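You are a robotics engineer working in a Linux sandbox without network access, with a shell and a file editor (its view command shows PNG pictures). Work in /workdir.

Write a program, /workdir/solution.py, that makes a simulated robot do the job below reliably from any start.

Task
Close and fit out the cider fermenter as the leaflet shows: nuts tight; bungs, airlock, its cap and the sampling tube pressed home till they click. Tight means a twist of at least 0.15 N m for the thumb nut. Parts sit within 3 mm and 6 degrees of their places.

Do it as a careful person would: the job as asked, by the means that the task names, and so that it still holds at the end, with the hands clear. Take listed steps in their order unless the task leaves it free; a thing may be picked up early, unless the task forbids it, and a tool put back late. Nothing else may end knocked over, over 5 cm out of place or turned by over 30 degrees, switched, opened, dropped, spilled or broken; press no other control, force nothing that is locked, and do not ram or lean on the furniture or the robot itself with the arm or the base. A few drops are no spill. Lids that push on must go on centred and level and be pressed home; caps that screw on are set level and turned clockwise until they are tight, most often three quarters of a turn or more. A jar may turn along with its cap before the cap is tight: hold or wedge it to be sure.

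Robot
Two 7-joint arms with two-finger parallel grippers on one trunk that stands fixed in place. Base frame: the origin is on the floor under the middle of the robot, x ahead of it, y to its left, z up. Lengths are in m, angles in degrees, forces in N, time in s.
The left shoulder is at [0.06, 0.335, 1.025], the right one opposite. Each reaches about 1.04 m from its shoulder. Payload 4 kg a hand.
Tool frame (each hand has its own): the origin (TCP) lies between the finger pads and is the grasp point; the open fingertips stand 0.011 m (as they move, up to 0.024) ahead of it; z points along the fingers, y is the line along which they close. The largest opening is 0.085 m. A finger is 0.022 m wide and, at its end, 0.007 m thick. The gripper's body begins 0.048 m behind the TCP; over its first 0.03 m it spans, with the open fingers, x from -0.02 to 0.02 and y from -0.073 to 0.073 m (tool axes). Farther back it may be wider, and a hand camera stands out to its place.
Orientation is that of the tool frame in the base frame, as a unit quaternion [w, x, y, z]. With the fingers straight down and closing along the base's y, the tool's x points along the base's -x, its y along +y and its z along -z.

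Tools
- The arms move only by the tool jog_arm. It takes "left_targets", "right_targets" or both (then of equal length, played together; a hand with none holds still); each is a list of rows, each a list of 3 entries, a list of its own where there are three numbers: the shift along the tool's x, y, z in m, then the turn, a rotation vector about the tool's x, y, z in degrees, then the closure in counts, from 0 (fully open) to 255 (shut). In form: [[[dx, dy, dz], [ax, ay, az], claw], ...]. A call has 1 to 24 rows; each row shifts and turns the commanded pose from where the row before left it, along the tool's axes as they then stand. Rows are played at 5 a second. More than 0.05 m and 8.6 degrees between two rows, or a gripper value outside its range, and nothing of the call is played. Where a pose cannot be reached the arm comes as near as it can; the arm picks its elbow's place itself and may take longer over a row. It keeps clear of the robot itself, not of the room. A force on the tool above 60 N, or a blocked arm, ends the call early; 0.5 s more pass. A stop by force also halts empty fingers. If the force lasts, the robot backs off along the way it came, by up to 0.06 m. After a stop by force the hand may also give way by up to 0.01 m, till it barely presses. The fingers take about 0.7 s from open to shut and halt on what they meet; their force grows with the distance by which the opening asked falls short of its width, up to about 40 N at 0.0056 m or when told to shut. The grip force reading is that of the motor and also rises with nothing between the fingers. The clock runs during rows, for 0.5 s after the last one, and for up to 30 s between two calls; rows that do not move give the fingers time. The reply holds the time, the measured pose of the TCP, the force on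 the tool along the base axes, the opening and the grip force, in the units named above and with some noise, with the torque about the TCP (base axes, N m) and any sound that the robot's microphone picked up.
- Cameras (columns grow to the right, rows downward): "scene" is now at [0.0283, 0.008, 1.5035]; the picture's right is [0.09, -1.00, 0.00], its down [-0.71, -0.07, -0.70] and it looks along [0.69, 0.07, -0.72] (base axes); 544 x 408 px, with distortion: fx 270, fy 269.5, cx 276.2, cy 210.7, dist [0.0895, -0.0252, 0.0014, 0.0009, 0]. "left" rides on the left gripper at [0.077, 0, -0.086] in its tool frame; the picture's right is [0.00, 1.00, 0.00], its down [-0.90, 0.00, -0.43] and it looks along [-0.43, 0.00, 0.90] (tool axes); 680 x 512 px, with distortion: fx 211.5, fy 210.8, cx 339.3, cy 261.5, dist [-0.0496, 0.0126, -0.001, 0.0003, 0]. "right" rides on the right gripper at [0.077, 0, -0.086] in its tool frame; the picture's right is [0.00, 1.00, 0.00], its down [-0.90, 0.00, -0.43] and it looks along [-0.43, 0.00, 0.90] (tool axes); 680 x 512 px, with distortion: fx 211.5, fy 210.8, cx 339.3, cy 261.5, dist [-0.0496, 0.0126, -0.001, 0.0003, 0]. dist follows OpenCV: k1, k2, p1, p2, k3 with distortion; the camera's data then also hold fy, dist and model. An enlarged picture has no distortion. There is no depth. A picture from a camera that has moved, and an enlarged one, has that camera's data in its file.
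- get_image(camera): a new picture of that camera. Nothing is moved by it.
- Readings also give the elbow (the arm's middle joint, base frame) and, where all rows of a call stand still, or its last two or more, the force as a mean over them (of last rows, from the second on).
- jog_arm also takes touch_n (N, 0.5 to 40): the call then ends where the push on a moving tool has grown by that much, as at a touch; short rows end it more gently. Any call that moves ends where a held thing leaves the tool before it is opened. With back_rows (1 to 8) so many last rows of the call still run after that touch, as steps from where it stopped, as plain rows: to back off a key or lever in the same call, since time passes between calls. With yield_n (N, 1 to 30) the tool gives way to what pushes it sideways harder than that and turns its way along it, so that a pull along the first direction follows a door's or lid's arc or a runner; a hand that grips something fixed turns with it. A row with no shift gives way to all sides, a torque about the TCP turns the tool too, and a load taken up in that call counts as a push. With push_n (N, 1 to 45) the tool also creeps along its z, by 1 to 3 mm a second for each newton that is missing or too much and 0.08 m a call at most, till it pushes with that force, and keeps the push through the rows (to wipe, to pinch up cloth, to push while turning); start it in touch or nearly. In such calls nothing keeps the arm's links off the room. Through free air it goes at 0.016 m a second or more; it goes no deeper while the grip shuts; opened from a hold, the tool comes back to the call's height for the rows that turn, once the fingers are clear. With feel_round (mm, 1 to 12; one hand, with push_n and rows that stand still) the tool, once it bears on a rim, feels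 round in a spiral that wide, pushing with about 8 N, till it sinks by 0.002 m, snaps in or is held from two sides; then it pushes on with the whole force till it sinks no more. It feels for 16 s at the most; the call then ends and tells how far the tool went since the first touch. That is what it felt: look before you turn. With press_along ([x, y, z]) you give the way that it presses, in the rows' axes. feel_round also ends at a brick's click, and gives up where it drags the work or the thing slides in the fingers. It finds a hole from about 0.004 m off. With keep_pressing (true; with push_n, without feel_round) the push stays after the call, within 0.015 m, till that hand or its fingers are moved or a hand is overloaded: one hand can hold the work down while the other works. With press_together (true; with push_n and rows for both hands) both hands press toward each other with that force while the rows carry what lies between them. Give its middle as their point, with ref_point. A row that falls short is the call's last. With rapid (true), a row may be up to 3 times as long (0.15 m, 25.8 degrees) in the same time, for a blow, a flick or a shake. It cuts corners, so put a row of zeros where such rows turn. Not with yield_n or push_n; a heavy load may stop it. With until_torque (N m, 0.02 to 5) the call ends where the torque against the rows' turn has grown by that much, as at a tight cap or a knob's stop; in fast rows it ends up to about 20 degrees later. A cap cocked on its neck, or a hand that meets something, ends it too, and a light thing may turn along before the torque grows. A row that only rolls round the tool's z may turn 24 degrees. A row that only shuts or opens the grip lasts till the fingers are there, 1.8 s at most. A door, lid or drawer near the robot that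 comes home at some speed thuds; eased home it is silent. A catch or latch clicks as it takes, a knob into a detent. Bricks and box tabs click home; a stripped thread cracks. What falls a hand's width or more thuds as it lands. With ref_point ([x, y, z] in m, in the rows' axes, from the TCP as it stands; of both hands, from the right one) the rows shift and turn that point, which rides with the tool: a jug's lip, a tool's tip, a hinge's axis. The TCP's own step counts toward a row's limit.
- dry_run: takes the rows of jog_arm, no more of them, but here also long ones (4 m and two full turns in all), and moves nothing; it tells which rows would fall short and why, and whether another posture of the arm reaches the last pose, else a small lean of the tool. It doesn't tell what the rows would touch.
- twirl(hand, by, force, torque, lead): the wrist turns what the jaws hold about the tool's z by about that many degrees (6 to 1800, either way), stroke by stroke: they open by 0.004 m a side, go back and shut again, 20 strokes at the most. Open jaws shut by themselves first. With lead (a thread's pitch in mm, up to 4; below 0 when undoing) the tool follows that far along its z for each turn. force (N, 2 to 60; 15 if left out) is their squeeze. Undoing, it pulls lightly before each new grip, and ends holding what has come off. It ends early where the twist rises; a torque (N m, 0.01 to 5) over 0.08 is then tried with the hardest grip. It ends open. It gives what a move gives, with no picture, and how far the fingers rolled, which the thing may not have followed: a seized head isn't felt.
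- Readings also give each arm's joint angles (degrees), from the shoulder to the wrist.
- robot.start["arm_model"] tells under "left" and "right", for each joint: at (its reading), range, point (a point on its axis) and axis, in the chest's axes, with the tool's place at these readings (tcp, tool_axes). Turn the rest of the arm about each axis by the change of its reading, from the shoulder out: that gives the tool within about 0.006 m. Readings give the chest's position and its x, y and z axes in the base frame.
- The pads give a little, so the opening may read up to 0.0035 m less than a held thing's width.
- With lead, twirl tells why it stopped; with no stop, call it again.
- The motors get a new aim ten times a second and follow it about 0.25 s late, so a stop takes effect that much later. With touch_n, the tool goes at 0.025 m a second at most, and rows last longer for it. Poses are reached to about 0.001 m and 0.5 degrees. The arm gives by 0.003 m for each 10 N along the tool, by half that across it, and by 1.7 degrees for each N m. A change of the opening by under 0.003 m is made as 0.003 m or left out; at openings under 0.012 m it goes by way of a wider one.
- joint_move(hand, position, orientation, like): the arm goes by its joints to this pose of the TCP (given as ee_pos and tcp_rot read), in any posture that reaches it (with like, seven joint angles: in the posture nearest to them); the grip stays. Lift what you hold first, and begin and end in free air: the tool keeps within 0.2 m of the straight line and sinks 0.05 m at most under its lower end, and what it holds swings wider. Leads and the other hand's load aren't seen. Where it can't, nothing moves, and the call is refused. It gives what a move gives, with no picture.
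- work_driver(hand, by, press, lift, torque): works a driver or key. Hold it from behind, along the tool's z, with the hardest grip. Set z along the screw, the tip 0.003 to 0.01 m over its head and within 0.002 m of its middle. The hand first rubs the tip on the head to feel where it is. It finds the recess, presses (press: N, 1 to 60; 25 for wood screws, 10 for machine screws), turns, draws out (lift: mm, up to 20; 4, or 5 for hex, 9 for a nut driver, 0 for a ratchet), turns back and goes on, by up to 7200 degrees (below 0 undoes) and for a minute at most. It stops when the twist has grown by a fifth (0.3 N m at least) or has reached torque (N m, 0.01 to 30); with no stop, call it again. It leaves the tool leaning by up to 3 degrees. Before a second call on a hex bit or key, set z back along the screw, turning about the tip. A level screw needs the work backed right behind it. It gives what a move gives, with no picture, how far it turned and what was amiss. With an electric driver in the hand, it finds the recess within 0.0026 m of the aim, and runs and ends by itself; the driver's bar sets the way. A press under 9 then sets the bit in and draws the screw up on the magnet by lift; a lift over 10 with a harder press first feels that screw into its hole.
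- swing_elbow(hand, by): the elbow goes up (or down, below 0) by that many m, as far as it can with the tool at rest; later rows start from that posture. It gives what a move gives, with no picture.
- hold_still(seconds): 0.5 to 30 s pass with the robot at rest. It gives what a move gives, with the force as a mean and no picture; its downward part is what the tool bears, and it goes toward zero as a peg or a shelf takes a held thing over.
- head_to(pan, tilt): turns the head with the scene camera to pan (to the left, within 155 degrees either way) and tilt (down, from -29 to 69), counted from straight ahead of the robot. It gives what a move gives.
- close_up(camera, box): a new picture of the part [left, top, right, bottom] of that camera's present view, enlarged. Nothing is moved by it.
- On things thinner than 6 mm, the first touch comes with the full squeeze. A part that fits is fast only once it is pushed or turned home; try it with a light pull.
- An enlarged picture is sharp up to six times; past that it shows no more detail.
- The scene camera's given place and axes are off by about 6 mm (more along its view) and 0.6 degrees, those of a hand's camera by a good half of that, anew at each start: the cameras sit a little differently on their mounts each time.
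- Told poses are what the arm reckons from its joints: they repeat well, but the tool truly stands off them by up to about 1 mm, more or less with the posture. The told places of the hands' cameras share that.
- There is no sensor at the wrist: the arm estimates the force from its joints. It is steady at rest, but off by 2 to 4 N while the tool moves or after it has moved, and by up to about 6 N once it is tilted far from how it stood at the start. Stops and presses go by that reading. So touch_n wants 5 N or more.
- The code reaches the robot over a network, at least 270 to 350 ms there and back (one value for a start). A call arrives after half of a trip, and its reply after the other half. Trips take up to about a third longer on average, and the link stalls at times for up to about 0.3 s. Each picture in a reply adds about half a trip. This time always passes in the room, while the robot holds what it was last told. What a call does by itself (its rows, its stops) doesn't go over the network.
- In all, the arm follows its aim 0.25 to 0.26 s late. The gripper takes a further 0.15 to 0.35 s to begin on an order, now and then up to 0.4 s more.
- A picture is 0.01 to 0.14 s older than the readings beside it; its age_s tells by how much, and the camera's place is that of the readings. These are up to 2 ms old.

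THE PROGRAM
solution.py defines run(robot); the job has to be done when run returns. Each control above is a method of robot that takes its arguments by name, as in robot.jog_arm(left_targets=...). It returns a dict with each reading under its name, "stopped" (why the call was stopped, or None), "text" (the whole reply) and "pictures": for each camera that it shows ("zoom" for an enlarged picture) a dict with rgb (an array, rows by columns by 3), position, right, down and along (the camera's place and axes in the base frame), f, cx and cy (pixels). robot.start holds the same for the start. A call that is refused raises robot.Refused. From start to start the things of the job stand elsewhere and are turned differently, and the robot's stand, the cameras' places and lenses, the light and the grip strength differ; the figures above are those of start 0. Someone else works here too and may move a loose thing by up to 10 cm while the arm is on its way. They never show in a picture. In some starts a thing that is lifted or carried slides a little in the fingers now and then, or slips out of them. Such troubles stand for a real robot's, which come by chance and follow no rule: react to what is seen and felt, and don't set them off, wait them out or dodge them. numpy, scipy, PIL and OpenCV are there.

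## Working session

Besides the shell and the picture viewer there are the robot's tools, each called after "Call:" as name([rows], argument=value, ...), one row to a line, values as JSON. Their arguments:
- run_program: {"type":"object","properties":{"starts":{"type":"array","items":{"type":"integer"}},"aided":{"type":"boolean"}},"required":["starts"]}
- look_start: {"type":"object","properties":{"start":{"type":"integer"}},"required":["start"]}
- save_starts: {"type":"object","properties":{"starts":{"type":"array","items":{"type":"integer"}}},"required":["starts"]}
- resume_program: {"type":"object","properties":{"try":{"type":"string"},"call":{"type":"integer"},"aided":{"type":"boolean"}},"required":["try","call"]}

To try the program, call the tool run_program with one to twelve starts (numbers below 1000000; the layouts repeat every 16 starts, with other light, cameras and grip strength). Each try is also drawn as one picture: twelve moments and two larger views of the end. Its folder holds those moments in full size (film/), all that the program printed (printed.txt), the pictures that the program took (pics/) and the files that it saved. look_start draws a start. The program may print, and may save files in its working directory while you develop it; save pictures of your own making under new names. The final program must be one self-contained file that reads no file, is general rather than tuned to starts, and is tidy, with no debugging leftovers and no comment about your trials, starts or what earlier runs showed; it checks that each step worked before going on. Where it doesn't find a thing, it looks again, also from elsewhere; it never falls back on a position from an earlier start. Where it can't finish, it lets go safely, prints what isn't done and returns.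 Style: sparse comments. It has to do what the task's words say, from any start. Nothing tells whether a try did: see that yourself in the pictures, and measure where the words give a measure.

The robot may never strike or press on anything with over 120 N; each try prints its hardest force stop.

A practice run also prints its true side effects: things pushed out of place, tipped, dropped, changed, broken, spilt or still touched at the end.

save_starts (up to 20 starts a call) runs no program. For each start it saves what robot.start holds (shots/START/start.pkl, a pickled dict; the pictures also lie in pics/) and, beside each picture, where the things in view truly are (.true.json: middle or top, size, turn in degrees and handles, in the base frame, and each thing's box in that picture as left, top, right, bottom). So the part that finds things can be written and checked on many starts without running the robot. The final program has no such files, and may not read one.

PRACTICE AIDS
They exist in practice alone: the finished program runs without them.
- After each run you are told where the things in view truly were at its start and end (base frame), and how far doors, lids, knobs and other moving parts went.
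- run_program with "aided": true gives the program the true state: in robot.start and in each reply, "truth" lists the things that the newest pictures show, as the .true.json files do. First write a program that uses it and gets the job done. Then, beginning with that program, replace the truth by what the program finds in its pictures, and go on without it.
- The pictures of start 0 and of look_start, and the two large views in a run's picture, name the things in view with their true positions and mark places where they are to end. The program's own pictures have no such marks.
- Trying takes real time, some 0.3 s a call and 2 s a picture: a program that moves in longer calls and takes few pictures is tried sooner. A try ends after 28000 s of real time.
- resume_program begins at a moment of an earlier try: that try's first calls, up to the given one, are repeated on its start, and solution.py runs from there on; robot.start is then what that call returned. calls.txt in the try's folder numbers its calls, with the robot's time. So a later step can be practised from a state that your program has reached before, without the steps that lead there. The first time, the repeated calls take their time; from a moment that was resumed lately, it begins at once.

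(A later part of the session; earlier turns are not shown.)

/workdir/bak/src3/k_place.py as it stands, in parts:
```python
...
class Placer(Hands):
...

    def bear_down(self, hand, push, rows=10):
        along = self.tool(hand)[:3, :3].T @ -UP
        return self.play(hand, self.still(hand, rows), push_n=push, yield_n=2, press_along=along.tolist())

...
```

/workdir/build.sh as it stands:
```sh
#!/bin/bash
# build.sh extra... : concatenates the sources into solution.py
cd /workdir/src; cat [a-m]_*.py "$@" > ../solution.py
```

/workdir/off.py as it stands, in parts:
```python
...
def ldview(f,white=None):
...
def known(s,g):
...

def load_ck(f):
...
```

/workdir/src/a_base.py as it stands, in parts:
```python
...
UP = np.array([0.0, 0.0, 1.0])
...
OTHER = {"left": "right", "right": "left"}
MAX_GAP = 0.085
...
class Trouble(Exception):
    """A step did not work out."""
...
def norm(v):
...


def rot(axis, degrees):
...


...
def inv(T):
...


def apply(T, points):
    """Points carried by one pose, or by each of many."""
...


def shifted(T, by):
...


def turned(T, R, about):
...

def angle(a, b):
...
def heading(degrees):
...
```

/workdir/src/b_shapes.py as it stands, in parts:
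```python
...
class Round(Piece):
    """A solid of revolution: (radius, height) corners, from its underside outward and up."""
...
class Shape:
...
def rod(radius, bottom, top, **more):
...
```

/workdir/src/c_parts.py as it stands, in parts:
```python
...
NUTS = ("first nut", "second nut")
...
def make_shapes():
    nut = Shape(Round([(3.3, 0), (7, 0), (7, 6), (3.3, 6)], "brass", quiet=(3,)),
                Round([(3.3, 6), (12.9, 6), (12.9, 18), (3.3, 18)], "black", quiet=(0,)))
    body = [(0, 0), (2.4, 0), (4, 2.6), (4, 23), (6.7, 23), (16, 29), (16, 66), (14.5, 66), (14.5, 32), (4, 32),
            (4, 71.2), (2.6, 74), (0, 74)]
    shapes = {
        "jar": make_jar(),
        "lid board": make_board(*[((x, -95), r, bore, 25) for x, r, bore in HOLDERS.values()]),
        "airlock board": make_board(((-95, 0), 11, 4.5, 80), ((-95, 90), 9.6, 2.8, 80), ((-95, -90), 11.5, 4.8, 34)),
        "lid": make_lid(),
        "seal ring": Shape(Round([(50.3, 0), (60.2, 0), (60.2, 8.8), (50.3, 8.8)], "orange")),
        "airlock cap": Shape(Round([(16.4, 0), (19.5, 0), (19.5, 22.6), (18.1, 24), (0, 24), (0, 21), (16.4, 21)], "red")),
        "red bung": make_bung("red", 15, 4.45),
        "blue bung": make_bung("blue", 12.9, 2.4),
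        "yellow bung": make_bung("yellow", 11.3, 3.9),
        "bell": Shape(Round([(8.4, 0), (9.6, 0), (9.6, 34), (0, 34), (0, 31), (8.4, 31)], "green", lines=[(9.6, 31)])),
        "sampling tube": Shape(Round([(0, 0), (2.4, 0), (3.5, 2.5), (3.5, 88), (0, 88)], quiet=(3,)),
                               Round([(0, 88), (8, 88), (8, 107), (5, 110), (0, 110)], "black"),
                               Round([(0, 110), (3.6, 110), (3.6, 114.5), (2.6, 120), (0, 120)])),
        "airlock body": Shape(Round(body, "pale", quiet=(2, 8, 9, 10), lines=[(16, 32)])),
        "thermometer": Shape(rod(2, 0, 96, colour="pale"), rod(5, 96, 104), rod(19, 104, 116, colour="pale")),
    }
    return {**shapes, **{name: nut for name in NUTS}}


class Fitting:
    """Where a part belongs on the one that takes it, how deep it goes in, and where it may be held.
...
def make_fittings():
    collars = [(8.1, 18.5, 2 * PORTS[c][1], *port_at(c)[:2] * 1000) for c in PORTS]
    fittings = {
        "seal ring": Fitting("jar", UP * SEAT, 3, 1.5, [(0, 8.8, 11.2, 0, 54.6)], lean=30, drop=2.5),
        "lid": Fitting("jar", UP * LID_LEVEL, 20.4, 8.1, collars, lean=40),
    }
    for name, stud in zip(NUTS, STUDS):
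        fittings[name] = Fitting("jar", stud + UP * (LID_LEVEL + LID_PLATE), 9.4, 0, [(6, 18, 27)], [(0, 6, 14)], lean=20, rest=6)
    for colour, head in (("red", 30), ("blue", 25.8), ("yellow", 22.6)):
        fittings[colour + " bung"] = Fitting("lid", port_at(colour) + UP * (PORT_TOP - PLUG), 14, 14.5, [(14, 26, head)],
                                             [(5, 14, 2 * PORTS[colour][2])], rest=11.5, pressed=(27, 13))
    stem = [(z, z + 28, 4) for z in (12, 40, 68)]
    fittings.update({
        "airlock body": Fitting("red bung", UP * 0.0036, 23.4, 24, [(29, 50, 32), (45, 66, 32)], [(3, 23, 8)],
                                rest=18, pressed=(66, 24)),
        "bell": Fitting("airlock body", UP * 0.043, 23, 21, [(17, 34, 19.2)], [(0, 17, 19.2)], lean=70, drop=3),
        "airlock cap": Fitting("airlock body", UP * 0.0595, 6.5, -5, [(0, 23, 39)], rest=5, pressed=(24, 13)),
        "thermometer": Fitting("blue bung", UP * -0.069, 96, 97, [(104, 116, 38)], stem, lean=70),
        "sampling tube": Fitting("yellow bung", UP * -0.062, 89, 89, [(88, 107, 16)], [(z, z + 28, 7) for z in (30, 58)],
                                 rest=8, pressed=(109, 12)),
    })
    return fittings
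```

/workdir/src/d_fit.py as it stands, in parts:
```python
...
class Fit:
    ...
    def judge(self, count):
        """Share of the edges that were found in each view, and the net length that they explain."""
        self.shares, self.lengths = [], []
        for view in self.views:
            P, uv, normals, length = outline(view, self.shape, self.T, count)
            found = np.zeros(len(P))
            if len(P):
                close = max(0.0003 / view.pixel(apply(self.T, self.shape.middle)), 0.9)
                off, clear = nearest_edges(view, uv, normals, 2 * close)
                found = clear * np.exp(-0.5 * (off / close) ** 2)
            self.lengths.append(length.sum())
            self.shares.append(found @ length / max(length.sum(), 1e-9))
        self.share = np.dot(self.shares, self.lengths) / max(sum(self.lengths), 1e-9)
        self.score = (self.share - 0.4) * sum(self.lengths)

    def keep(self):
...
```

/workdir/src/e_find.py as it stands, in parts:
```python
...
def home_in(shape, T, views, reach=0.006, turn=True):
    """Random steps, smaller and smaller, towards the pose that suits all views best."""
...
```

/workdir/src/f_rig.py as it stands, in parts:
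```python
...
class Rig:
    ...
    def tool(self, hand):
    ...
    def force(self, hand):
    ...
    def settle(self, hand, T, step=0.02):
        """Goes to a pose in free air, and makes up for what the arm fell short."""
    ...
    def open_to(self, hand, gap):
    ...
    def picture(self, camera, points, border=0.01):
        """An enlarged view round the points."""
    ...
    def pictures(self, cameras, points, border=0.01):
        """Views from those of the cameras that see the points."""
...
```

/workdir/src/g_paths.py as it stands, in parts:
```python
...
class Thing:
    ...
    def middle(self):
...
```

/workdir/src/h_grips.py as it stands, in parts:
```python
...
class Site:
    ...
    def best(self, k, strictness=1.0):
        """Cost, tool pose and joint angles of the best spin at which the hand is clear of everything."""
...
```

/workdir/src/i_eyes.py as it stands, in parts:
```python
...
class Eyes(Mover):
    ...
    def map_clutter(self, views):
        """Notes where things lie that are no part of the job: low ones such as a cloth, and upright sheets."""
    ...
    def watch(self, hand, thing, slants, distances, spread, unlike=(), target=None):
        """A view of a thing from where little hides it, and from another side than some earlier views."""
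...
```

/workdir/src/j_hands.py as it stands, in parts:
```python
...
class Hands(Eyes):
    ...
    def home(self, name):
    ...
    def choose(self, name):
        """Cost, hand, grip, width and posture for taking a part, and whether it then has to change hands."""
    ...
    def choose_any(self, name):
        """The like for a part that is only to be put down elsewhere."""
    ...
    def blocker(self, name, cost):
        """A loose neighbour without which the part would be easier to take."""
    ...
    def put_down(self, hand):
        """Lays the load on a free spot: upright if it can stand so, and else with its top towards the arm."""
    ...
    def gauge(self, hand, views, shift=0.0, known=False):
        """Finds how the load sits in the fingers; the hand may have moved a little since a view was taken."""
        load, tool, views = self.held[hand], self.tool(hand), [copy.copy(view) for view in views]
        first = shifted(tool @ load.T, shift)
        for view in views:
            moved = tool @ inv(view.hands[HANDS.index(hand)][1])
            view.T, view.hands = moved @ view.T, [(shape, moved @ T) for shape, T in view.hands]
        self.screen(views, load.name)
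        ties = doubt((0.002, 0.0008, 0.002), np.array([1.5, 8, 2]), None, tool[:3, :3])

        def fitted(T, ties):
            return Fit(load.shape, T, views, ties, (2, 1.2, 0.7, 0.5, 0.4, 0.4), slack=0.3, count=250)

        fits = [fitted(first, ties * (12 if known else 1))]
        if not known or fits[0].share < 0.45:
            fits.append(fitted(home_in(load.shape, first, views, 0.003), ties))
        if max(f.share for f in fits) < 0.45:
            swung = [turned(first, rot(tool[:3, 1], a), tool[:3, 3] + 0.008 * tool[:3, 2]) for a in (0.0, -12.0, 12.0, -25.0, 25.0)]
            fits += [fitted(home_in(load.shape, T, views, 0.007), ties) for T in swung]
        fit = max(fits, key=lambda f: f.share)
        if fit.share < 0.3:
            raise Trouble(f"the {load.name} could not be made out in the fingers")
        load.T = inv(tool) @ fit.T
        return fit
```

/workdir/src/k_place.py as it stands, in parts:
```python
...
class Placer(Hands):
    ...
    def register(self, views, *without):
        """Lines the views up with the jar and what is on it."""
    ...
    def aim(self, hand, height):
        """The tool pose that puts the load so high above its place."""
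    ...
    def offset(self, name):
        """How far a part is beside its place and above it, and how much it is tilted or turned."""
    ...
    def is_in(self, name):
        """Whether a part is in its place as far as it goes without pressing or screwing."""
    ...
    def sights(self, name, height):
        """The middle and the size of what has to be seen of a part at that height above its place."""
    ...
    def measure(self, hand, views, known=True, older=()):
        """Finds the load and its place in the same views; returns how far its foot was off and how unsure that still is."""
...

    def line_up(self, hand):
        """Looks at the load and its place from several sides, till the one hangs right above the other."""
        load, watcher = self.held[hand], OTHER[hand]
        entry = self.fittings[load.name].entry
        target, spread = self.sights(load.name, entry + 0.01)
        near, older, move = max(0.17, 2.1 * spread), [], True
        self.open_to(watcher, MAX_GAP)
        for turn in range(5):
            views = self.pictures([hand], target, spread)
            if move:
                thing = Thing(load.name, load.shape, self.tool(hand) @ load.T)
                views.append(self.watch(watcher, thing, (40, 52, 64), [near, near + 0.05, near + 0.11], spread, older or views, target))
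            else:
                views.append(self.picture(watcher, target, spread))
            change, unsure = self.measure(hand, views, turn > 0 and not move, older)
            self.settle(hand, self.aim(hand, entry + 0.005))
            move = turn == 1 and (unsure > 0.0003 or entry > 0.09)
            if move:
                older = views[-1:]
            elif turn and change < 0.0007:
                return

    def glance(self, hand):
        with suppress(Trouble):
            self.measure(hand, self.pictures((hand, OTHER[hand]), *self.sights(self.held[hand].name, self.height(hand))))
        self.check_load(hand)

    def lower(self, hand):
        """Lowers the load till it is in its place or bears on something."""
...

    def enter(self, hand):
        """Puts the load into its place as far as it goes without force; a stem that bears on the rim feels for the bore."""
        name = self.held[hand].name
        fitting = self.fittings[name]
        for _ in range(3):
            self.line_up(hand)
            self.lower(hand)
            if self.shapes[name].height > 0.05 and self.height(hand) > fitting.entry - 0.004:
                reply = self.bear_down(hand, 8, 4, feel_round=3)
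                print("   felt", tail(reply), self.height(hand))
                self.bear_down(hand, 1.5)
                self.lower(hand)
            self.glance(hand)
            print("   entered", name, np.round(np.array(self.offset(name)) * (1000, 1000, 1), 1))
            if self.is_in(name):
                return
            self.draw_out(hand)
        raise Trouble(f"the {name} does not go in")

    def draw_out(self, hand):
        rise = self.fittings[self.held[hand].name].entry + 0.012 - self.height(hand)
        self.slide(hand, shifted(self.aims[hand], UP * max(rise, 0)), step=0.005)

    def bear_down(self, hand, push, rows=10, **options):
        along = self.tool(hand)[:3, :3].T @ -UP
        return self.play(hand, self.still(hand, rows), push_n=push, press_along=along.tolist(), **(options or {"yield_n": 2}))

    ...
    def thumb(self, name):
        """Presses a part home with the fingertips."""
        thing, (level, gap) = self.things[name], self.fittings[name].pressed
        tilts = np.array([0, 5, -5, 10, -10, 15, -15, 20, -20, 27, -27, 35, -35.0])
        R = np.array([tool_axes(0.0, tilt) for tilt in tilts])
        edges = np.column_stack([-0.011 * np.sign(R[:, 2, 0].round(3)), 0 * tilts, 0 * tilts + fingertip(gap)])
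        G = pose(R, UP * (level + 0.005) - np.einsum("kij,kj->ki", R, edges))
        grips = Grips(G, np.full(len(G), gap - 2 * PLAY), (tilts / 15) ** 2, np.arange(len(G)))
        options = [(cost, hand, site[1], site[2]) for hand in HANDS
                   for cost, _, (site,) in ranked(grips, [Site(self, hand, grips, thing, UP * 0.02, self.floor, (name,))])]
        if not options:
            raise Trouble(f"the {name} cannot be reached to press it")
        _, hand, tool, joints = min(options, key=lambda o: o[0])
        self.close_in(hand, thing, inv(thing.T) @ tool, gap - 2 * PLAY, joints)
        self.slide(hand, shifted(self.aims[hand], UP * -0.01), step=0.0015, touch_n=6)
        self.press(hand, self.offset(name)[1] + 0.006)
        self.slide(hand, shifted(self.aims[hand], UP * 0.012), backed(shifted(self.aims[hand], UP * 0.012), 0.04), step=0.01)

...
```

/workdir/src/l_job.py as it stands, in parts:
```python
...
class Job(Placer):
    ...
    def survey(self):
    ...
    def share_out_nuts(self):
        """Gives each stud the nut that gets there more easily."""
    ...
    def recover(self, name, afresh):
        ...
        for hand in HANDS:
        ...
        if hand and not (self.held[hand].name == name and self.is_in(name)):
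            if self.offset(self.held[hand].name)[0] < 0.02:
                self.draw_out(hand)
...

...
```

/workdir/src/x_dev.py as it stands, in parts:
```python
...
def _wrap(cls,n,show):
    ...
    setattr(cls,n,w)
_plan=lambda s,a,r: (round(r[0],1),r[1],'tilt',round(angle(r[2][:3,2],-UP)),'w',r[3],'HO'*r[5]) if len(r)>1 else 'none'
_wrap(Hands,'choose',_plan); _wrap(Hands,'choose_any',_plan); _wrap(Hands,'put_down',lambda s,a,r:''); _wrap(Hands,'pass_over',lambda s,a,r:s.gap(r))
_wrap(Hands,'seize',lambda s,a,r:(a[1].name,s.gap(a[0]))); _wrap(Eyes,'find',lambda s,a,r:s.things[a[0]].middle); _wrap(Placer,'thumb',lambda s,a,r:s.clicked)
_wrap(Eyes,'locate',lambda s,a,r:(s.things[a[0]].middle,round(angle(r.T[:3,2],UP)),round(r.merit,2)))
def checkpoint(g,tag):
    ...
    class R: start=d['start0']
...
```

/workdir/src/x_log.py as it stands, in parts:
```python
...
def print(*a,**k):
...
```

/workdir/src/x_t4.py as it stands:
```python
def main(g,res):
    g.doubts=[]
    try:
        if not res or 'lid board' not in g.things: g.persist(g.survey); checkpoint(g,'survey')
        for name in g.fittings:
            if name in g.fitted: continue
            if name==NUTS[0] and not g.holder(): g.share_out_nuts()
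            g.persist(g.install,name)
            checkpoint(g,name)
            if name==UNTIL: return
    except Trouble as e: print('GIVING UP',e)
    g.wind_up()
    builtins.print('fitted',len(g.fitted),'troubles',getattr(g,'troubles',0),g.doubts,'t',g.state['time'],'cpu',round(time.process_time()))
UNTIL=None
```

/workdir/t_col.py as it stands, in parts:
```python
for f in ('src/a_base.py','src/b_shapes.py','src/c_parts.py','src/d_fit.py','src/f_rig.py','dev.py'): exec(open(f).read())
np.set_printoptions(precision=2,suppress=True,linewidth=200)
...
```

View /tmp/m.png

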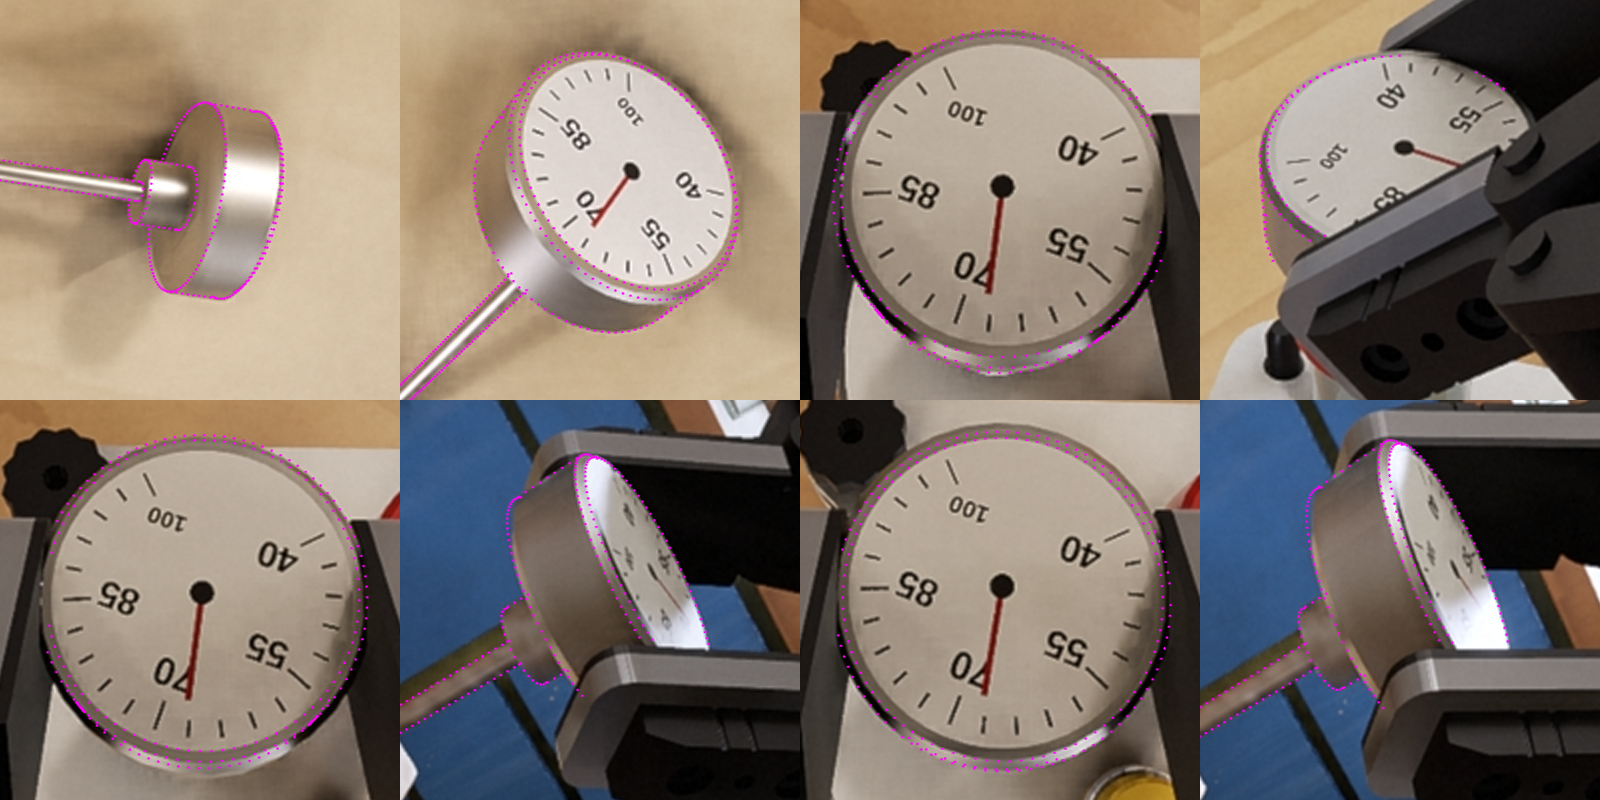

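```bash
cd /workdir && cat > sub.py <<'E'
def sub(f,a,b,c=1):
    s=open('/workdir/src/'+f).read(); assert s.count(a)>=1,(f,a); open('/workdir/src/'+f,'w').write(s.replace(a,b) if c==0 else s.replace(a,b,c))
def cut(f,a,b,new):
    s=open('/workdir/src/'+f).read(); i=s.index(a); j=s.index(b,i) if b else len(s); open('/workdir/src/'+f,'w').write(s[:i]+new+s[j:])
E
python3 - <<'E'
from sub import *
sub('c_parts.py','''        "thermometer": Shape(rod(2, 0, 96, colour="pale"), rod(5, 96, 104), rod(19, 104, 116, colour="pale")),
''','''        "thermometer": Shape(Round([(0, 0), (1.2, 0), (1.95, 2.5), (1.95, 95), (0, 95)], "pale", quiet=(2,)), rod(6.2, 95, 104),
                             Round([(0, 104), (18.9, 104), (18.9, 115), (17.9, 116), (0, 116)], "pale", lines=[(17, 116)], quiet=(3,))),
''')
sub('c_parts.py','Fitting("blue bung", UP * -0.069, 96, 97,','Fitting("blue bung", UP * -0.068, 95, 96,')
sub('d_fit.py','''        self.shares, self.lengths = [], []
''','''        self.shares, self.lengths, self.marks = [], [], []
''')
sub('d_fit.py','''            self.lengths.append(length.sum())
''','''            self.lengths.append(length.sum())
            self.marks.append((P, found, length))
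''')
sub('d_fit.py','''        self.score = (self.share - 0.4) * sum(self.lengths)
''','''
    def share_from(self, pivot):
        """The share of the edges found, where those far from the pivot count more."""
        P, found, length = map(np.concatenate, zip(*self.marks))
        weights = length * (norm(P - pivot) + 0.01) ** 2
        return found @ weights / max(weights.sum(), 1e-12)
''')
sub('d_fit.py','"""Share of the edges that were found in each view, and the net length that they explain."""','"""Notes the share of the edges that were found in each view."""')
cut('j_hands.py','''        fits = [fitted(first, ties * (12 if known else 1))]''','''        if fit.share < 0.3:
            raise Trouble(f"the {load.name} could not be made out in''','''        def best():
            return max(fits, key=lambda f: f.share_from(pivot))

        fits, pivot = [fitted(first, ties * (12 if known else 1))], apply(tool, 0.008 * UP)
        if not known or best().share < 0.45:
            fits.append(fitted(home_in(load.shape, first, views, 0.003), ties))
        if best().share < 0.45:
            swung = [turned(first, rot(tool[:3, 1], a), pivot) for a in (0.0, -12.0, 12.0, -25.0, 25.0)]
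            fits += [fitted(home_in(load.shape, T, views, 0.007), ties) for T in swung]
        if not known and load.shape.height > 0.05:
            T, axes = best().T, heading(np.arange(0, 360, 60.0))
            fits += [fitted(turned(T, rot(T[:3, :3] @ axis, a), pivot), ties) for a in (2.0, 4.0) for axis in axes]
        fit = best()
''')
cut('k_place.py','    def line_up(self, hand):','    def glance(','''    def line_up(self, hand, used):
        """Looks at the load and its place, from other sides than those used before, till the one hangs right above the other."""
        load, watcher = self.held[hand], OTHER[hand]
        entry = self.fittings[load.name].entry
        target, spread = self.sights(load.name, entry + 0.01)
        near, older, move = max(0.17, 2.1 * spread), [], True
        self.open_to(watcher, MAX_GAP)
        for turn in range(5):
            views = self.pictures([hand], target, spread)
            if move:
                thing, unlike = Thing(load.name, load.shape, self.tool(hand) @ load.T), older or views + used
                views.append(self.watch(watcher, thing, (40, 52, 64), [near, near + 0.05, near + 0.11], spread, unlike, target))
            else:
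                views.append(self.picture(watcher, target, spread))
            change, unsure = self.measure(hand, views, not move, older)
            self.settle(hand, self.aim(hand, entry + 0.005))
            move = turn == 1 and (unsure > 0.0004 or entry > 0.05 or bool(used))
            if move:
                older = views[-1:]
            elif turn and change < 0.0007:
                break
        return older + views[-1:]

''')
cut('k_place.py','    def enter(self, hand):','    def draw_out(','''    def enter(self, hand):
        """Puts the load into its place as far as it goes without force."""
        name, used = self.held[hand].name, []
        for _ in range(3):
            used = self.line_up(hand, used)
            self.lower(hand)
            self.glance(hand)
            print("   entered", name, np.round(np.array(self.offset(name)) * (1000, 1000, 1), 1))
            if self.is_in(name):
                return
            self.draw_out(hand)
        raise Trouble(f"the {name} does not go in")

''')
sub('k_place.py','''    def bear_down(self, hand, push, rows=10, **options):''','''    def bear_down(self, hand, push, rows=10):''')
sub('k_place.py','''press_along=along.tolist(), **(options or {"yield_n": 2}))''','''yield_n=2, press_along=along.tolist())''')
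sub('l_job.py','''            if self.offset(self.held[hand].name)[0] < 0.02:''','''            if self.held[hand].name == name and self.offset(name)[0] < 0.02:''')
E
grep -n "\.score" src/[a-m]_*.py
cat > /tmp/t6.py <<'E'
exec(open('off.py').read())
Hands=Job
g,V=survey(5); known(5,g); g.map_clutter(V)
name='airlock body'
for n in g.fittings:
    if n==name: break
    g.things[n].T=g.home(n); g.fitted.append(n)
t=time.process_time()
p=g.choose(name); s=g.choose_any(name); b=g.blocker(name,p[0]); sh=g.choose_any(b); print(p[0],s[0],b,sh[0],sh[1],angle(sh[2][:3,2],-UP),sh[3],time.process_time()-t)
g.check_load=lambda h:None; g.slide=lambda *a,**k:None; g.release=lambda h:None
def tr(h,T,q): print('  put',h,T[:3,3],T[:3,2],(T@g.held[h].T)[:3,2],q.round())
g.travel=tr
def trial(b,sh):
    th=g.things.pop(b); h=sh[1]; g.held[h]=Thing(b,th.shape,inv(sh[2])); g.widths[h]=sh[3]
    t=time.process_time()
    try: g.put_down(h)
    except Trouble as e: print(e)
    print(b,round(angle(sh[2][:3,2],-UP)),round(time.process_time()-t,1)); g.held[h]=None; g.things[b]=th
trial(b,sh)
for n in ('thermometer','bell','airlock cap'): trial(n,g.choose_any(n))
g.close_in=lambda h,th,G,w,q: print('  thumb',th.name,h,round(angle(G[:3,2],-UP)),G[:3,3]); g.press=lambda *a:None
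for n in g.fittings:
    g.things[n].T=g.home(n)
    if g.fittings[n].pressed: g.thumb(n)
g,V=survey(14); known(14,g); g.map_clutter(V)
g.check_load=lambda h:None; g.slide=lambda *a,**k:None; g.release=lambda h:None; g.travel=tr
for n in ('seal ring','lid'):
    trial(n,g.choose(n)); g.things[n].T=g.home(n); g.fitted.append(n)
g.share_out_nuts()
for n in NUTS: print(n,g.things[n].T[:3,2],g.choose(n)[0]); trial(n,g.choose_any(n))
# stem lock check on recorded views
d='runs/024_start0/'; g=load_ck(d+'ck_569.pkl'); g.fitted.remove('thermometer'); del g.things['thermometer']
for ns in ((498,500),(505,507,503),(530,533,528)):
    views=[ldview(d+f'p{n:04d}') for n in ns]; tool=views[0].hands[1][1]; g.tool=lambda h:tool
    T=shifted(g.home('thermometer'),UP*(0.1+0.007*(ns[0]==498))); g.held['right']=Thing('thermometer',g.shapes['thermometer'],inv(tool)@T)
    g.register(views); t=time.process_time(); f=g.gauge('right',views); print(ns,np.round(f.shares,2),(f.T[:3,3]-T[:3,3])*1000,time.process_time()-t)
E
OMP_NUM_THREADS=1 python3 /tmp/t6.py
```

```text
inf inf sampling tube 0.13716302624824417 right 59.99999999999999 0.016 4.847915969
  put right [ 0.6494 -0.1943  0.8245] [ 0.4981 -0.0445 -0.866 ] [-0.9939  0.1107  0.    ] [  4.  42. -22. 103.  76.  27. -91.]
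sampling tube 60 0.2
  put right [ 0.7492 -0.1905  0.8351] [-0.1035  0.347  -0.9321] [-0.9583 -0.2857  0.    ] [  1.  76. -15.  16.  -6.  93.  11.]
thermometer 90 0.2
  put right [ 0.6634 -0.1803  0.8429] [ 0. -0. -1.] [ 0. -0.  1.] [  6.  54. -18.  61.  16.  67.  -3.]
bell 0 0.2
  put left [0.7852 0.4108 0.8311] [ 0.3401 -0.0363 -0.9397] [-0.  0.  1.] [-16.  56. -18.  62.  14.  44.   6.]
airlock cap 20 0.3
  thumb red bung left 0 [0.    0.    0.056]
  thumb blue bung left 0 [0.    0.    0.056]
  thumb yellow bung left 0 [0.    0.    0.056]
  thumb airlock body left 5 [0.0023 0.0086 0.0956]
  thumb airlock cap left 5 [0.0023 0.0086 0.0539]Traceback (most recent call last):
  File "/tmp/t6.py", line 24, in <module>
    if g.fittings[n].pressed: g.thumb(n)
                              ~~~~~~~^^^
  File "/workdir/src/k_place.py", line 178, in thumb
    raise Trouble(f"the {name} cannot be reached to press it")
Trouble: the sampling tube cannot be reached to press it
```

```bash
cd /workdir && python3 - <<'E'
from sub import *
sub('c_parts.py','pressed=(109, 12)','pressed=(120, 0)')
sub('k_place.py','-0.011 * np.sign(R[:, 2, 0].round(3))','-min(gap, 0.011) * np.sign(R[:, 2, 0].round(3))')
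E
OMP_NUM_THREADS=1 python3 /tmp/t6.py | tail -n +15
```

```text
  thumb sampling tube left 0 [0.     0.     0.1487]
  put right [ 0.5815 -0.361   0.8191] [ 0.2588 -0.0036 -0.9659] [-0.  0.  1.] [-20.  38. -24. 106.  33.  27. -26.]
seal ring 15 0.6
  put left [0.7473 0.4363 0.8338] [ 0. -0. -1.] [-0.  0.  1.] [-13.  67. -16.  33.  15.  81.  25.]
lid 0 0.8
first nut [ 0.6033 -0.7975  0.0012] 4.134079866381069
  put left [0.752  0.4309 0.8329] [ 0.0752  0.3975 -0.9145] [-0.6363  0.7715  0.    ] [   8.   63.   17.   47.    9.   67. -136.]
first nut 105 0.1
second nut [ 0.0054 -0.0035  1.    ] 0.756118480806172
  put left [0.7399 0.4219 0.8311] [ 0.0228 -0.5731 -0.8192] [-0. -0.  1.] [-24.  78. -15.  17. -18.  96. -73.]
second nut 35 0.2
(498, 500) [0.71 0.71] [ 1.869  -1.9761  4.0506] 1.1433111589999996
(505, 507, 503) [0.71 0.51 0.68] [-1.33   -4.9053  0.4131] 1.7424767200000062
(530, 533, 528) [0.65 0.5  0.65] [-0.625  -4.6397  1.7151] 1.7340894239999969
```

```bash
cd /workdir && python3 - <<'E'
from sub import *
sub('x_dev.py',"_wrap(Eyes,'locate',lambda s,a,r:(s.things[a[0]].middle,round(angle(r.T[:3,2],UP)),round(r.merit,2)))",
"""def _err(s,n):
    tn={'lid':'fermenter lid','first nut':'thumb nut','second nut':'thumb nut','bell':'airlock bell'}.get(n,n)
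    c=[t for t in getattr(s,'truth',[]) if t['name']==tn]
    if not c or n not in s.things: return 'no truth'
    t=min(c,key=lambda t:norm(s.things[n].middle-t['centre'])); return f"err {((s.things[n].middle-t['centre'])*1000).round(1)} tilt {angle(s.things[n].T[:3,2],UP):.0f}/{t['tilt']}"
_wrap(Eyes,'locate',lambda s,a,r:f"{s.things[a[0]].middle.round(3)} m{r.merit:.2f} {_err(s,a[0])}")
_wrap(Placer,'is_home',lambda s,a,r:f"{r} {_err(s,a[0])}")""")
sub('x_dev.py',"_plan=lambda s,a,r: (round(r[0],1),r[1],'tilt',round(angle(r[2][:3,2],-UP)),'w',r[3],'HO'*r[5]) if len(r)>1 else 'none'","_plan=lambda s,a,r: f\"c{r[0]:.1f} {r[1]} tilt {angle(r[2][:3,2],-UP):.0f} w{r[3]*1000:.0f} {'HO'*r[5]}\" if len(r)>1 else 'none'")
E
./build.sh x_log.py x_dev.py x_t4.py; rm -rf runs/00[2-6]_* runs/01[02-79]_* runs/02[023]_*
```

```text
(no output)
```

Call:
run_program(starts=[2,4,5,7,10,11,13,14], aided=true)

```text
start 2: the program did not end by itself; ended at 116 s after 52 calls; force stops 0; side effects: none; picture: runs/025_start2/film.png
truly, at the start (base frame, m): cider fermenter middle [0.68, -0.015, 0.828], turned -76.0 degrees; seal ring middle [0.814, -0.378, 0.754], turned -31.0 degrees; fermenter lid middle [0.751, 0.336, 0.771], turned -87.0 degrees; airlock bell middle [0.632, -0.346, 0.767], turned -174.0 degrees; thermometer middle [0.904, -0.285, 0.798], turned -151.0 degrees; thumb nut middle [0.516, 0.272, 0.749], turned -58.0 degrees; thumb nut middle [0.574, 0.154, 0.749], turned 80.0 degrees; red bung middle [0.607, 0.433, 0.764], turned -87.0 degrees; blue bung middle [0.61, 0.381, 0.764], turned -87.0 degrees; yellow bung middle [0.698, 0.48, 0.753], turned -133.0 degrees; airlock body middle [0.835, -0.253, 0.763], turned -31.0 degrees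; airlock cap middle [0.56, -0.347, 0.762], turned -54.0 degrees; sampling tube middle [0.686, -0.199, 0.81], turned -91.0 degrees
truly, at the end (base frame, m): cider fermenter middle [0.68, -0.015, 0.828], turned -76.0 degrees; seal ring middle [0.814, -0.378, 0.754], turned -31.0 degrees; fermenter lid middle [0.751, 0.336, 0.771], turned -87.0 degrees; airlock bell middle [0.632, -0.346, 0.767], turned -174.0 degrees; thermometer middle [0.904, -0.285, 0.798], turned -151.0 degrees; thumb nut middle [0.516, 0.272, 0.749], turned -58.0 degrees; thumb nut middle [0.574, 0.154, 0.749], turned 80.0 degrees; red bung middle [0.607, 0.433, 0.764], turned -87.0 degrees; blue bung middle [0.61, 0.381, 0.764], turned -87.0 degrees; yellow bung middle [0.698, 0.48, 0.753], turned -133.0 degrees; airlock body middle [0.835, -0.253, 0.763], turned -31.0 degrees; airlock cap middle [0.56, -0.347, 0.762], turned -54.0 degrees; sampling tube middle [0.686, -0.199, 0.81], turned -91.0 degrees; airlock board middle [0.684, -0.294, 0.78], turned -91.0 degrees; lid board middle [0.707, 0.333, 0.752], turned -87.0 degrees

start 4: the program did not end by itself; ended at 119 s after 50 calls; force stops 0; side effects: none; picture: runs/025_start4/film.png
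truly, at the start (base frame, m): cider fermenter middle [0.706, 0.022, 0.828], turned -90.0 degrees; seal ring middle [0.809, -0.425, 0.754], turned -126.0 degrees; fermenter lid middle [0.752, 0.336, 0.771], turned -90.0 degrees; airlock bell middle [0.637, -0.374, 0.767], turned -111.0 degrees; thermometer middle [0.844, -0.281, 0.76], turned -24.0 degrees; thumb nut middle [0.519, 0.215, 0.749], turned 135.0 degrees; thumb nut middle [0.69, 0.159, 0.749], turned 111.0 degrees; red bung middle [0.612, 0.44, 0.764], turned -90.0 degrees; blue bung middle [0.613, 0.388, 0.764], turned -90.0 degrees; yellow bung middle [0.549, 0.306, 0.753], turned 37.0 degrees; airlock body middle [0.58, 0.105, 0.756], turned -153.0 degrees; airlock cap middle [0.587, -0.324, 0.762], turned 80.0 degrees; sampling tube middle [0.721, -0.214, 0.81], turned -96.0 degrees; airlock board middle [0.711, -0.309, 0.78], turned -96.0 degrees
truly, at the end (base frame, m): cider fermenter middle [0.706, 0.022, 0.828], turned -90.0 degrees; seal ring middle [0.809, -0.425, 0.754], turned -126.0 degrees; fermenter lid middle [0.752, 0.336, 0.771], turned -90.0 degrees; airlock bell middle [0.637, -0.374, 0.767], turned -111.0 degrees; thermometer middle [0.844, -0.281, 0.76], turned -24.0 degrees; thumb nut middle [0.519, 0.215, 0.749], turned 135.0 degrees; thumb nut middle [0.69, 0.159, 0.749], turned 111.0 degrees; red bung middle [0.612, 0.44, 0.764], turned -90.0 degrees; blue bung middle [0.613, 0.388, 0.764], turned -90.0 degrees; yellow bung middle [0.549, 0.306, 0.753], turned 37.0 degrees; airlock body middle [0.58, 0.105, 0.756], turned -153.0 degrees; airlock cap middle [0.587, -0.324, 0.762], turned 80.0 degrees; sampling tube middle [0.721, -0.214, 0.81], turned -96.0 degrees;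 lid board middle [0.708, 0.336, 0.752], turned -90.0 degrees; airlock board middle [0.711, -0.309, 0.78], turned -96.0 degrees

start 5: the program ran to its end; ended at 220 s after 70 calls; force stops 0; side effects: none; picture: runs/025_start5/film.png
truly, at the start (base frame, m): cider fermenter middle [0.668, 0.11, 0.828], turned -92.0 degrees; seal ring middle [0.809, -0.214, 0.754], turned -177.0 degrees; fermenter lid middle [0.775, 0.407, 0.771], turned -97.0 degrees; airlock bell middle [0.746, -0.335, 0.757], turned -105.0 degrees; thermometer middle [0.638, 0.007, 0.798], turned 37.0 degrees; thumb nut middle [0.605, 0.275, 0.749], turned -21.0 degrees; thumb nut middle [0.724, 0.261, 0.751], turned 179.0 degrees; red bung middle [0.651, 0.529, 0.764], turned -97.0 degrees; blue bung middle [0.644, 0.478, 0.764], turned -97.0 degrees; yellow bung middle [0.535, 0.549, 0.753], turned 33.0 degrees; airlock body middle [0.755, -0.04, 0.766], turned -119.0 degrees; airlock cap middle [0.553, -0.265, 0.762], turned 100.0 degrees; sampling tube middle [0.702, -0.061, 0.81], turned -95.0 degrees; airlock board middle [0.694, -0.156, 0.78], turned -95.0 degrees
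truly, at the end (base frame, m): cider fermenter middle [0.668, 0.11, 0.828], turned -92.0 degrees; seal ring middle [0.809, -0.214, 0.754], turned -177.0 degrees; fermenter lid middle [0.775, 0.407, 0.771], turned -97.0 degrees; airlock bell middle [0.746, -0.335, 0.757], turned -105.0 degrees; thermometer middle [0.638, 0.007, 0.798], turned 37.0 degrees; thumb nut middle [0.605, 0.275, 0.749], turned -21.0 degrees; thumb nut middle [0.724, 0.261, 0.751], turned 179.0 degrees; red bung middle [0.651, 0.529, 0.764], turned -97.0 degrees; blue bung middle [0.644, 0.478, 0.764], turned -97.0 degrees; yellow bung middle [0.535, 0.549, 0.753], turned 33.0 degrees; airlock body middle [0.755, -0.04, 0.766], turned -119.0 degrees; airlock cap middle [0.553, -0.265, 0.762], turned 100.0 degrees; sampling tube middle [0.702, -0.061, 0.81], turned -95.0 degrees; lid board middle [0.731, 0.413, 0.752], turned -97.0 degrees
fitted 0 troubles 6 [] t 188.2 cpu 146

start 7: the program ran to its end; ended at 1142 s after 358 calls; force stops 0; side effects: none; picture: runs/025_start7/film.png
truly, at the start (base frame, m): cider fermenter middle [0.676, 0.001, 0.828], turned -108.0 degrees; seal ring middle [0.822, -0.328, 0.754], turned -103.0 degrees; fermenter lid middle [0.772, 0.336, 0.771], turned -88.0 degrees; airlock bell middle [0.565, -0.293, 0.767], turned -141.0 degrees; thermometer middle [0.831, -0.225, 0.761], turned -22.0 degrees; thumb nut middle [0.514, 0.066, 0.749], turned 106.0 degrees; thumb nut middle [0.558, 0.164, 0.749], turned -61.0 degrees; red bung middle [0.629, 0.437, 0.764], turned -88.0 degrees; blue bung middle [0.631, 0.385, 0.764], turned -88.0 degrees; yellow bung middle [0.586, 0.511, 0.753], turned 147.0 degrees; airlock body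 middle [0.579, -0.217, 0.766], turned 56.0 degrees; airlock cap middle [0.618, -0.339, 0.762], turned -95.0 degrees; sampling tube middle [0.678, -0.183, 0.81], turned -86.0 degrees; lid board middle [0.728, 0.335, 0.752], turned -88.0 degrees
truly, at the end (base frame, m): cider fermenter middle [0.676, 0.002, 0.828], turned -108.0 degrees; seal ring middle [0.664, 0.006, 0.89], turned -121.0 degrees; fermenter lid middle [0.678, 0.002, 0.904], turned -108.0 degrees; airlock bell middle [0.565, -0.293, 0.767], turned -141.0 degrees; thermometer middle [0.854, -0.234, 0.751], turned 4.0 degrees; thumb nut middle [0.639, -0.074, 0.912], turned 36.0 degrees; thumb nut middle [0.69, 0.085, 0.912], turned -87.0 degrees; red bung middle [0.694, -0.003, 0.914], turned -100.0 degrees; blue bung middle [0.658, 0.036, 0.913], turned -100.0 degrees; yellow bung middle [0.641, -0.015, 0.914], turned 125.0 degrees; airlock body middle [0.579, -0.217, 0.766], turned 56.0 degrees; airlock cap middle [0.618, -0.339, 0.762], turned -95.0 degrees; sampling tube middle [0.678, -0.183, 0.81], turned -86.0 degrees
fitted 7 troubles 6 [] t 1141.3 cpu 129

start 10: the program ran to its end; ended at 1765 s after 641 calls; force stops 0; side effects: none; picture: runs/025_start10/film.png
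truly, at the start (base frame, m): cider fermenter middle [0.66, 0.02, 0.828], turned -90.0 degrees; seal ring middle [0.824, -0.283, 0.754], turned -100.0 degrees; fermenter lid middle [0.776, 0.343, 0.771], turned -89.0 degrees; airlock bell middle [0.554, -0.326, 0.749], turned 107.0 degrees; thermometer middle [0.516, -0.065, 0.798], turned -57.0 degrees; thumb nut middle [0.63, 0.163, 0.749], turned -15.0 degrees; thumb nut middle [0.743, 0.161, 0.749], turned 143.0 degrees; red bung middle [0.634, 0.444, 0.764], turned -89.0 degrees; blue bung middle [0.636, 0.392, 0.764], turned -89.0 degrees; yellow bung middle [0.534, 0.296, 0.753], turned -137.0 degrees; airlock body middle [0.541, 0.031, 0.756], turned -72.0 degrees; airlock cap middle [0.727, -0.438, 0.758], turned 97.0 degrees; sampling tube middle [0.68, -0.196, 0.81], turned -71.0 degrees
truly, at the end (base frame, m): cider fermenter middle [0.66, 0.02, 0.828], turned -90.0 degrees; seal ring middle [0.648, 0.02, 0.89], turned -128.0 degrees; fermenter lid middle [0.662, 0.02, 0.904], turned -90.0 degrees; airlock bell middle [0.678, 0.02, 0.964], turned -6.0 degrees; thermometer middle [0.632, 0.046, 0.89], turned -61.0 degrees; thumb nut middle [0.648, -0.063, 0.912], turned 151.0 degrees; thumb nut middle [0.647, 0.103, 0.912], turned 103.0 degrees; red bung middle [0.679, 0.02, 0.913], turned -97.0 degrees; blue bung middle [0.632, 0.047, 0.913], turned -97.0 degrees; yellow bung middle [0.632, -0.007, 0.913], turned -157.0 degrees; airlock body middle [0.679, 0.02, 0.94], turned -135.0 degrees; airlock cap middle [0.679, 0.02, 0.975], turned 141.0 degrees; sampling tube middle [0.632, -0.007, 0.897], turned -71.0 degrees
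fitted 12 troubles 2 [] t 1764.5 cpu 190

start 11: the program ran to its end; ended at 720 s after 235 calls; force stops 0; side effects: none; picture: runs/025_start11/film.png
truly, at the start (base frame, m): cider fermenter middle [0.702, -0.005, 0.828], turned -90.0 degrees; seal ring middle [0.781, -0.324, 0.754], turned 85.0 degrees; fermenter lid middle [0.75, 0.338, 0.771], turned -89.0 degrees; airlock bell middle [0.606, -0.36, 0.767], turned -55.0 degrees; thermometer middle [0.731, -0.199, 0.761], turned -29.0 degrees; thumb nut middle [0.758, 0.154, 0.749], turned -140.0 degrees; thumb nut middle [0.674, 0.192, 0.753], turned -19.0 degrees; red bung middle [0.609, 0.441, 0.764], turned -89.0 degrees; blue bung middle [0.61, 0.389, 0.764], turned -89.0 degrees; yellow bung middle [0.545, 0.351, 0.753], turned 180.0 degrees; airlock body middle [0.624, -0.238, 0.766], turned -85.0 degrees; airlock cap middle [0.586, -0.436, 0.76], turned -100.0 degrees; sampling tube middle [0.672, -0.193, 0.81], turned -86.0 degrees; airlock board middle [0.678, -0.288, 0.78], turned -86.0 degrees; lid board middle [0.705, 0.338, 0.752], turned -89.0 degrees
truly, at the end (base frame, m): cider fermenter middle [0.702, -0.004, 0.828], turned -90.0 degrees; seal ring middle [0.69, -0.003, 0.89], turned 143.0 degrees; fermenter lid middle [0.704, -0.004, 0.905], turned -90.0 degrees; airlock bell middle [0.606, -0.36, 0.767], turned -55.0 degrees; thermometer middle [0.731, -0.199, 0.761], turned -29.0 degrees; thumb nut middle [0.69, 0.079, 0.912], turned -176.0 degrees; thumb nut middle [0.651, -0.052, 0.912], turned 69.0 degrees; red bung middle [0.609, 0.441, 0.764], turned -89.0 degrees; blue bung middle [0.61, 0.389, 0.764], turned -89.0 degrees; yellow bung middle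 [0.545, 0.351, 0.753], turned 180.0 degrees; airlock body middle [0.624, -0.238, 0.766], turned -85.0 degrees; airlock cap middle [0.586, -0.436, 0.76], turned -100.0 degrees; sampling tube middle [0.672, -0.193, 0.81], turned -86.0 degrees; lid board middle [0.705, 0.338, 0.752], turned -89.0 degrees
fitted 3 troubles 6 [] t 719.4 cpu 94

start 13: the program ran to its end; ended at 598 s after 204 calls; force stops 0; side effects: none; picture: runs/025_start13/film.png
truly, at the start (base frame, m): cider fermenter middle [0.713, 0.056, 0.828], turned -97.0 degrees; seal ring middle [0.79, -0.456, 0.754], turned 47.0 degrees; fermenter lid middle [0.794, 0.325, 0.771], turned -90.0 degrees; airlock bell middle [0.675, -0.354, 0.767], turned -159.0 degrees; thermometer middle [0.828, -0.184, 0.756], turned -33.0 degrees; thumb nut middle [0.579, 0.237, 0.749], turned 139.0 degrees; thumb nut middle [0.684, -0.118, 0.749], turned 104.0 degrees; red bung middle [0.655, 0.43, 0.764], turned -90.0 degrees; blue bung middle [0.655, 0.378, 0.764], turned -90.0 degrees; yellow bung middle [0.627, 0.484, 0.753], turned -98.0 degrees; airlock body middle [0.582, -0.11, 0.756], turned -71.0 degrees; airlock cap middle [0.613, -0.367, 0.762], turned 37.0 degrees; sampling tube middle [0.748, -0.216, 0.81], turned -98.0 degrees
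truly, at the end (base frame, m): cider fermenter middle [0.712, 0.056, 0.828], turned -96.0 degrees; seal ring middle [0.701, 0.058, 0.891], turned 120.0 degrees; fermenter lid middle [0.714, 0.056, 0.905], turned -96.0 degrees; airlock bell middle [0.675, -0.354, 0.767], turned -159.0 degrees; thermometer middle [0.829, -0.184, 0.756], turned -33.0 degrees; thumb nut middle [0.71, 0.14, 0.912], turned 104.0 degrees; thumb nut middle [0.691, -0.025, 0.918], turned 129.0 degrees; red bung middle [0.655, 0.43, 0.764], turned -90.0 degrees; blue bung middle [0.655, 0.378, 0.764], turned -90.0 degrees; yellow bung middle [0.627, 0.484, 0.753], turned -98.0 degrees; airlock body middle [0.582, -0.11, 0.756], turned -71.0 degrees; airlock cap middle [0.613, -0.367, 0.762], turned 37.0 degrees; sampling tube middle [0.748, -0.216, 0.81], turned -98.0 degrees
fitted 3 troubles 6 [] t 597.5 cpu 96

start 14: the program ran to its end; ended at 258 s after 91 calls; force stops 0; side effects: none; picture: runs/025_start14/film.png
truly, at the start (base frame, m): cider fermenter middle [0.69, 0.145, 0.828], turned -91.0 degrees; seal ring middle [0.83, -0.278, 0.754], turned 120.0 degrees; fermenter lid middle [0.751, 0.426, 0.771], turned -94.0 degrees; airlock bell middle [0.511, -0.228, 0.757], turned -25.0 degrees; thermometer middle [0.925, -0.136, 0.751], turned 1.0 degrees; thumb nut middle [0.659, 0.302, 0.759], turned 102.0 degrees; thumb nut middle [0.575, 0.288, 0.752], turned 37.0 degrees; red bung middle [0.619, 0.541, 0.764], turned -94.0 degrees; blue bung middle [0.615, 0.489, 0.764], turned -94.0 degrees; yellow bung middle [0.518, 0.55, 0.753], turned 100.0 degrees; airlock body middle [0.675, -0.03, 0.756], turned 37.0 degrees; airlock cap middle [0.595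, -0.268, 0.762], turned -118.0 degrees; sampling tube middle [0.72, -0.12, 0.81], turned -99.0 degrees; lid board middle [0.707, 0.429, 0.752], turned -94.0 degrees; airlock board middle [0.706, -0.214, 0.78], turned -99.0 degrees
truly, at the end (base frame, m): cider fermenter middle [0.69, 0.145, 0.828], turned -91.0 degrees; seal ring middle [0.83, -0.278, 0.754], turned 120.0 degrees; fermenter lid middle [0.751, 0.426, 0.771], turned -94.0 degrees; airlock bell middle [0.511, -0.228, 0.757], turned -25.0 degrees; thermometer middle [0.925, -0.136, 0.751], turned 1.0 degrees; thumb nut middle [0.659, 0.302, 0.759], turned 102.0 degrees; thumb nut middle [0.575, 0.288, 0.752], turned 37.0 degrees; red bung middle [0.619, 0.541, 0.764], turned -94.0 degrees; blue bung middle [0.615, 0.489, 0.764], turned -94.0 degrees; yellow bung middle [0.518, 0.55, 0.753], turned 100.0 degrees; airlock body middle [0.675, -0.03, 0.756], turned 37.0 degrees; airlock cap middle [0.595, -0.268, 0.762], turned -118.0 degrees; sampling tube middle [0.72, -0.12, 0.81], turned -99.0 degrees; lid board middle [0.707, 0.429, 0.752], turned -94.0 degrees
fitted 0 troubles 6 [] t 257.5 cpu 117
```

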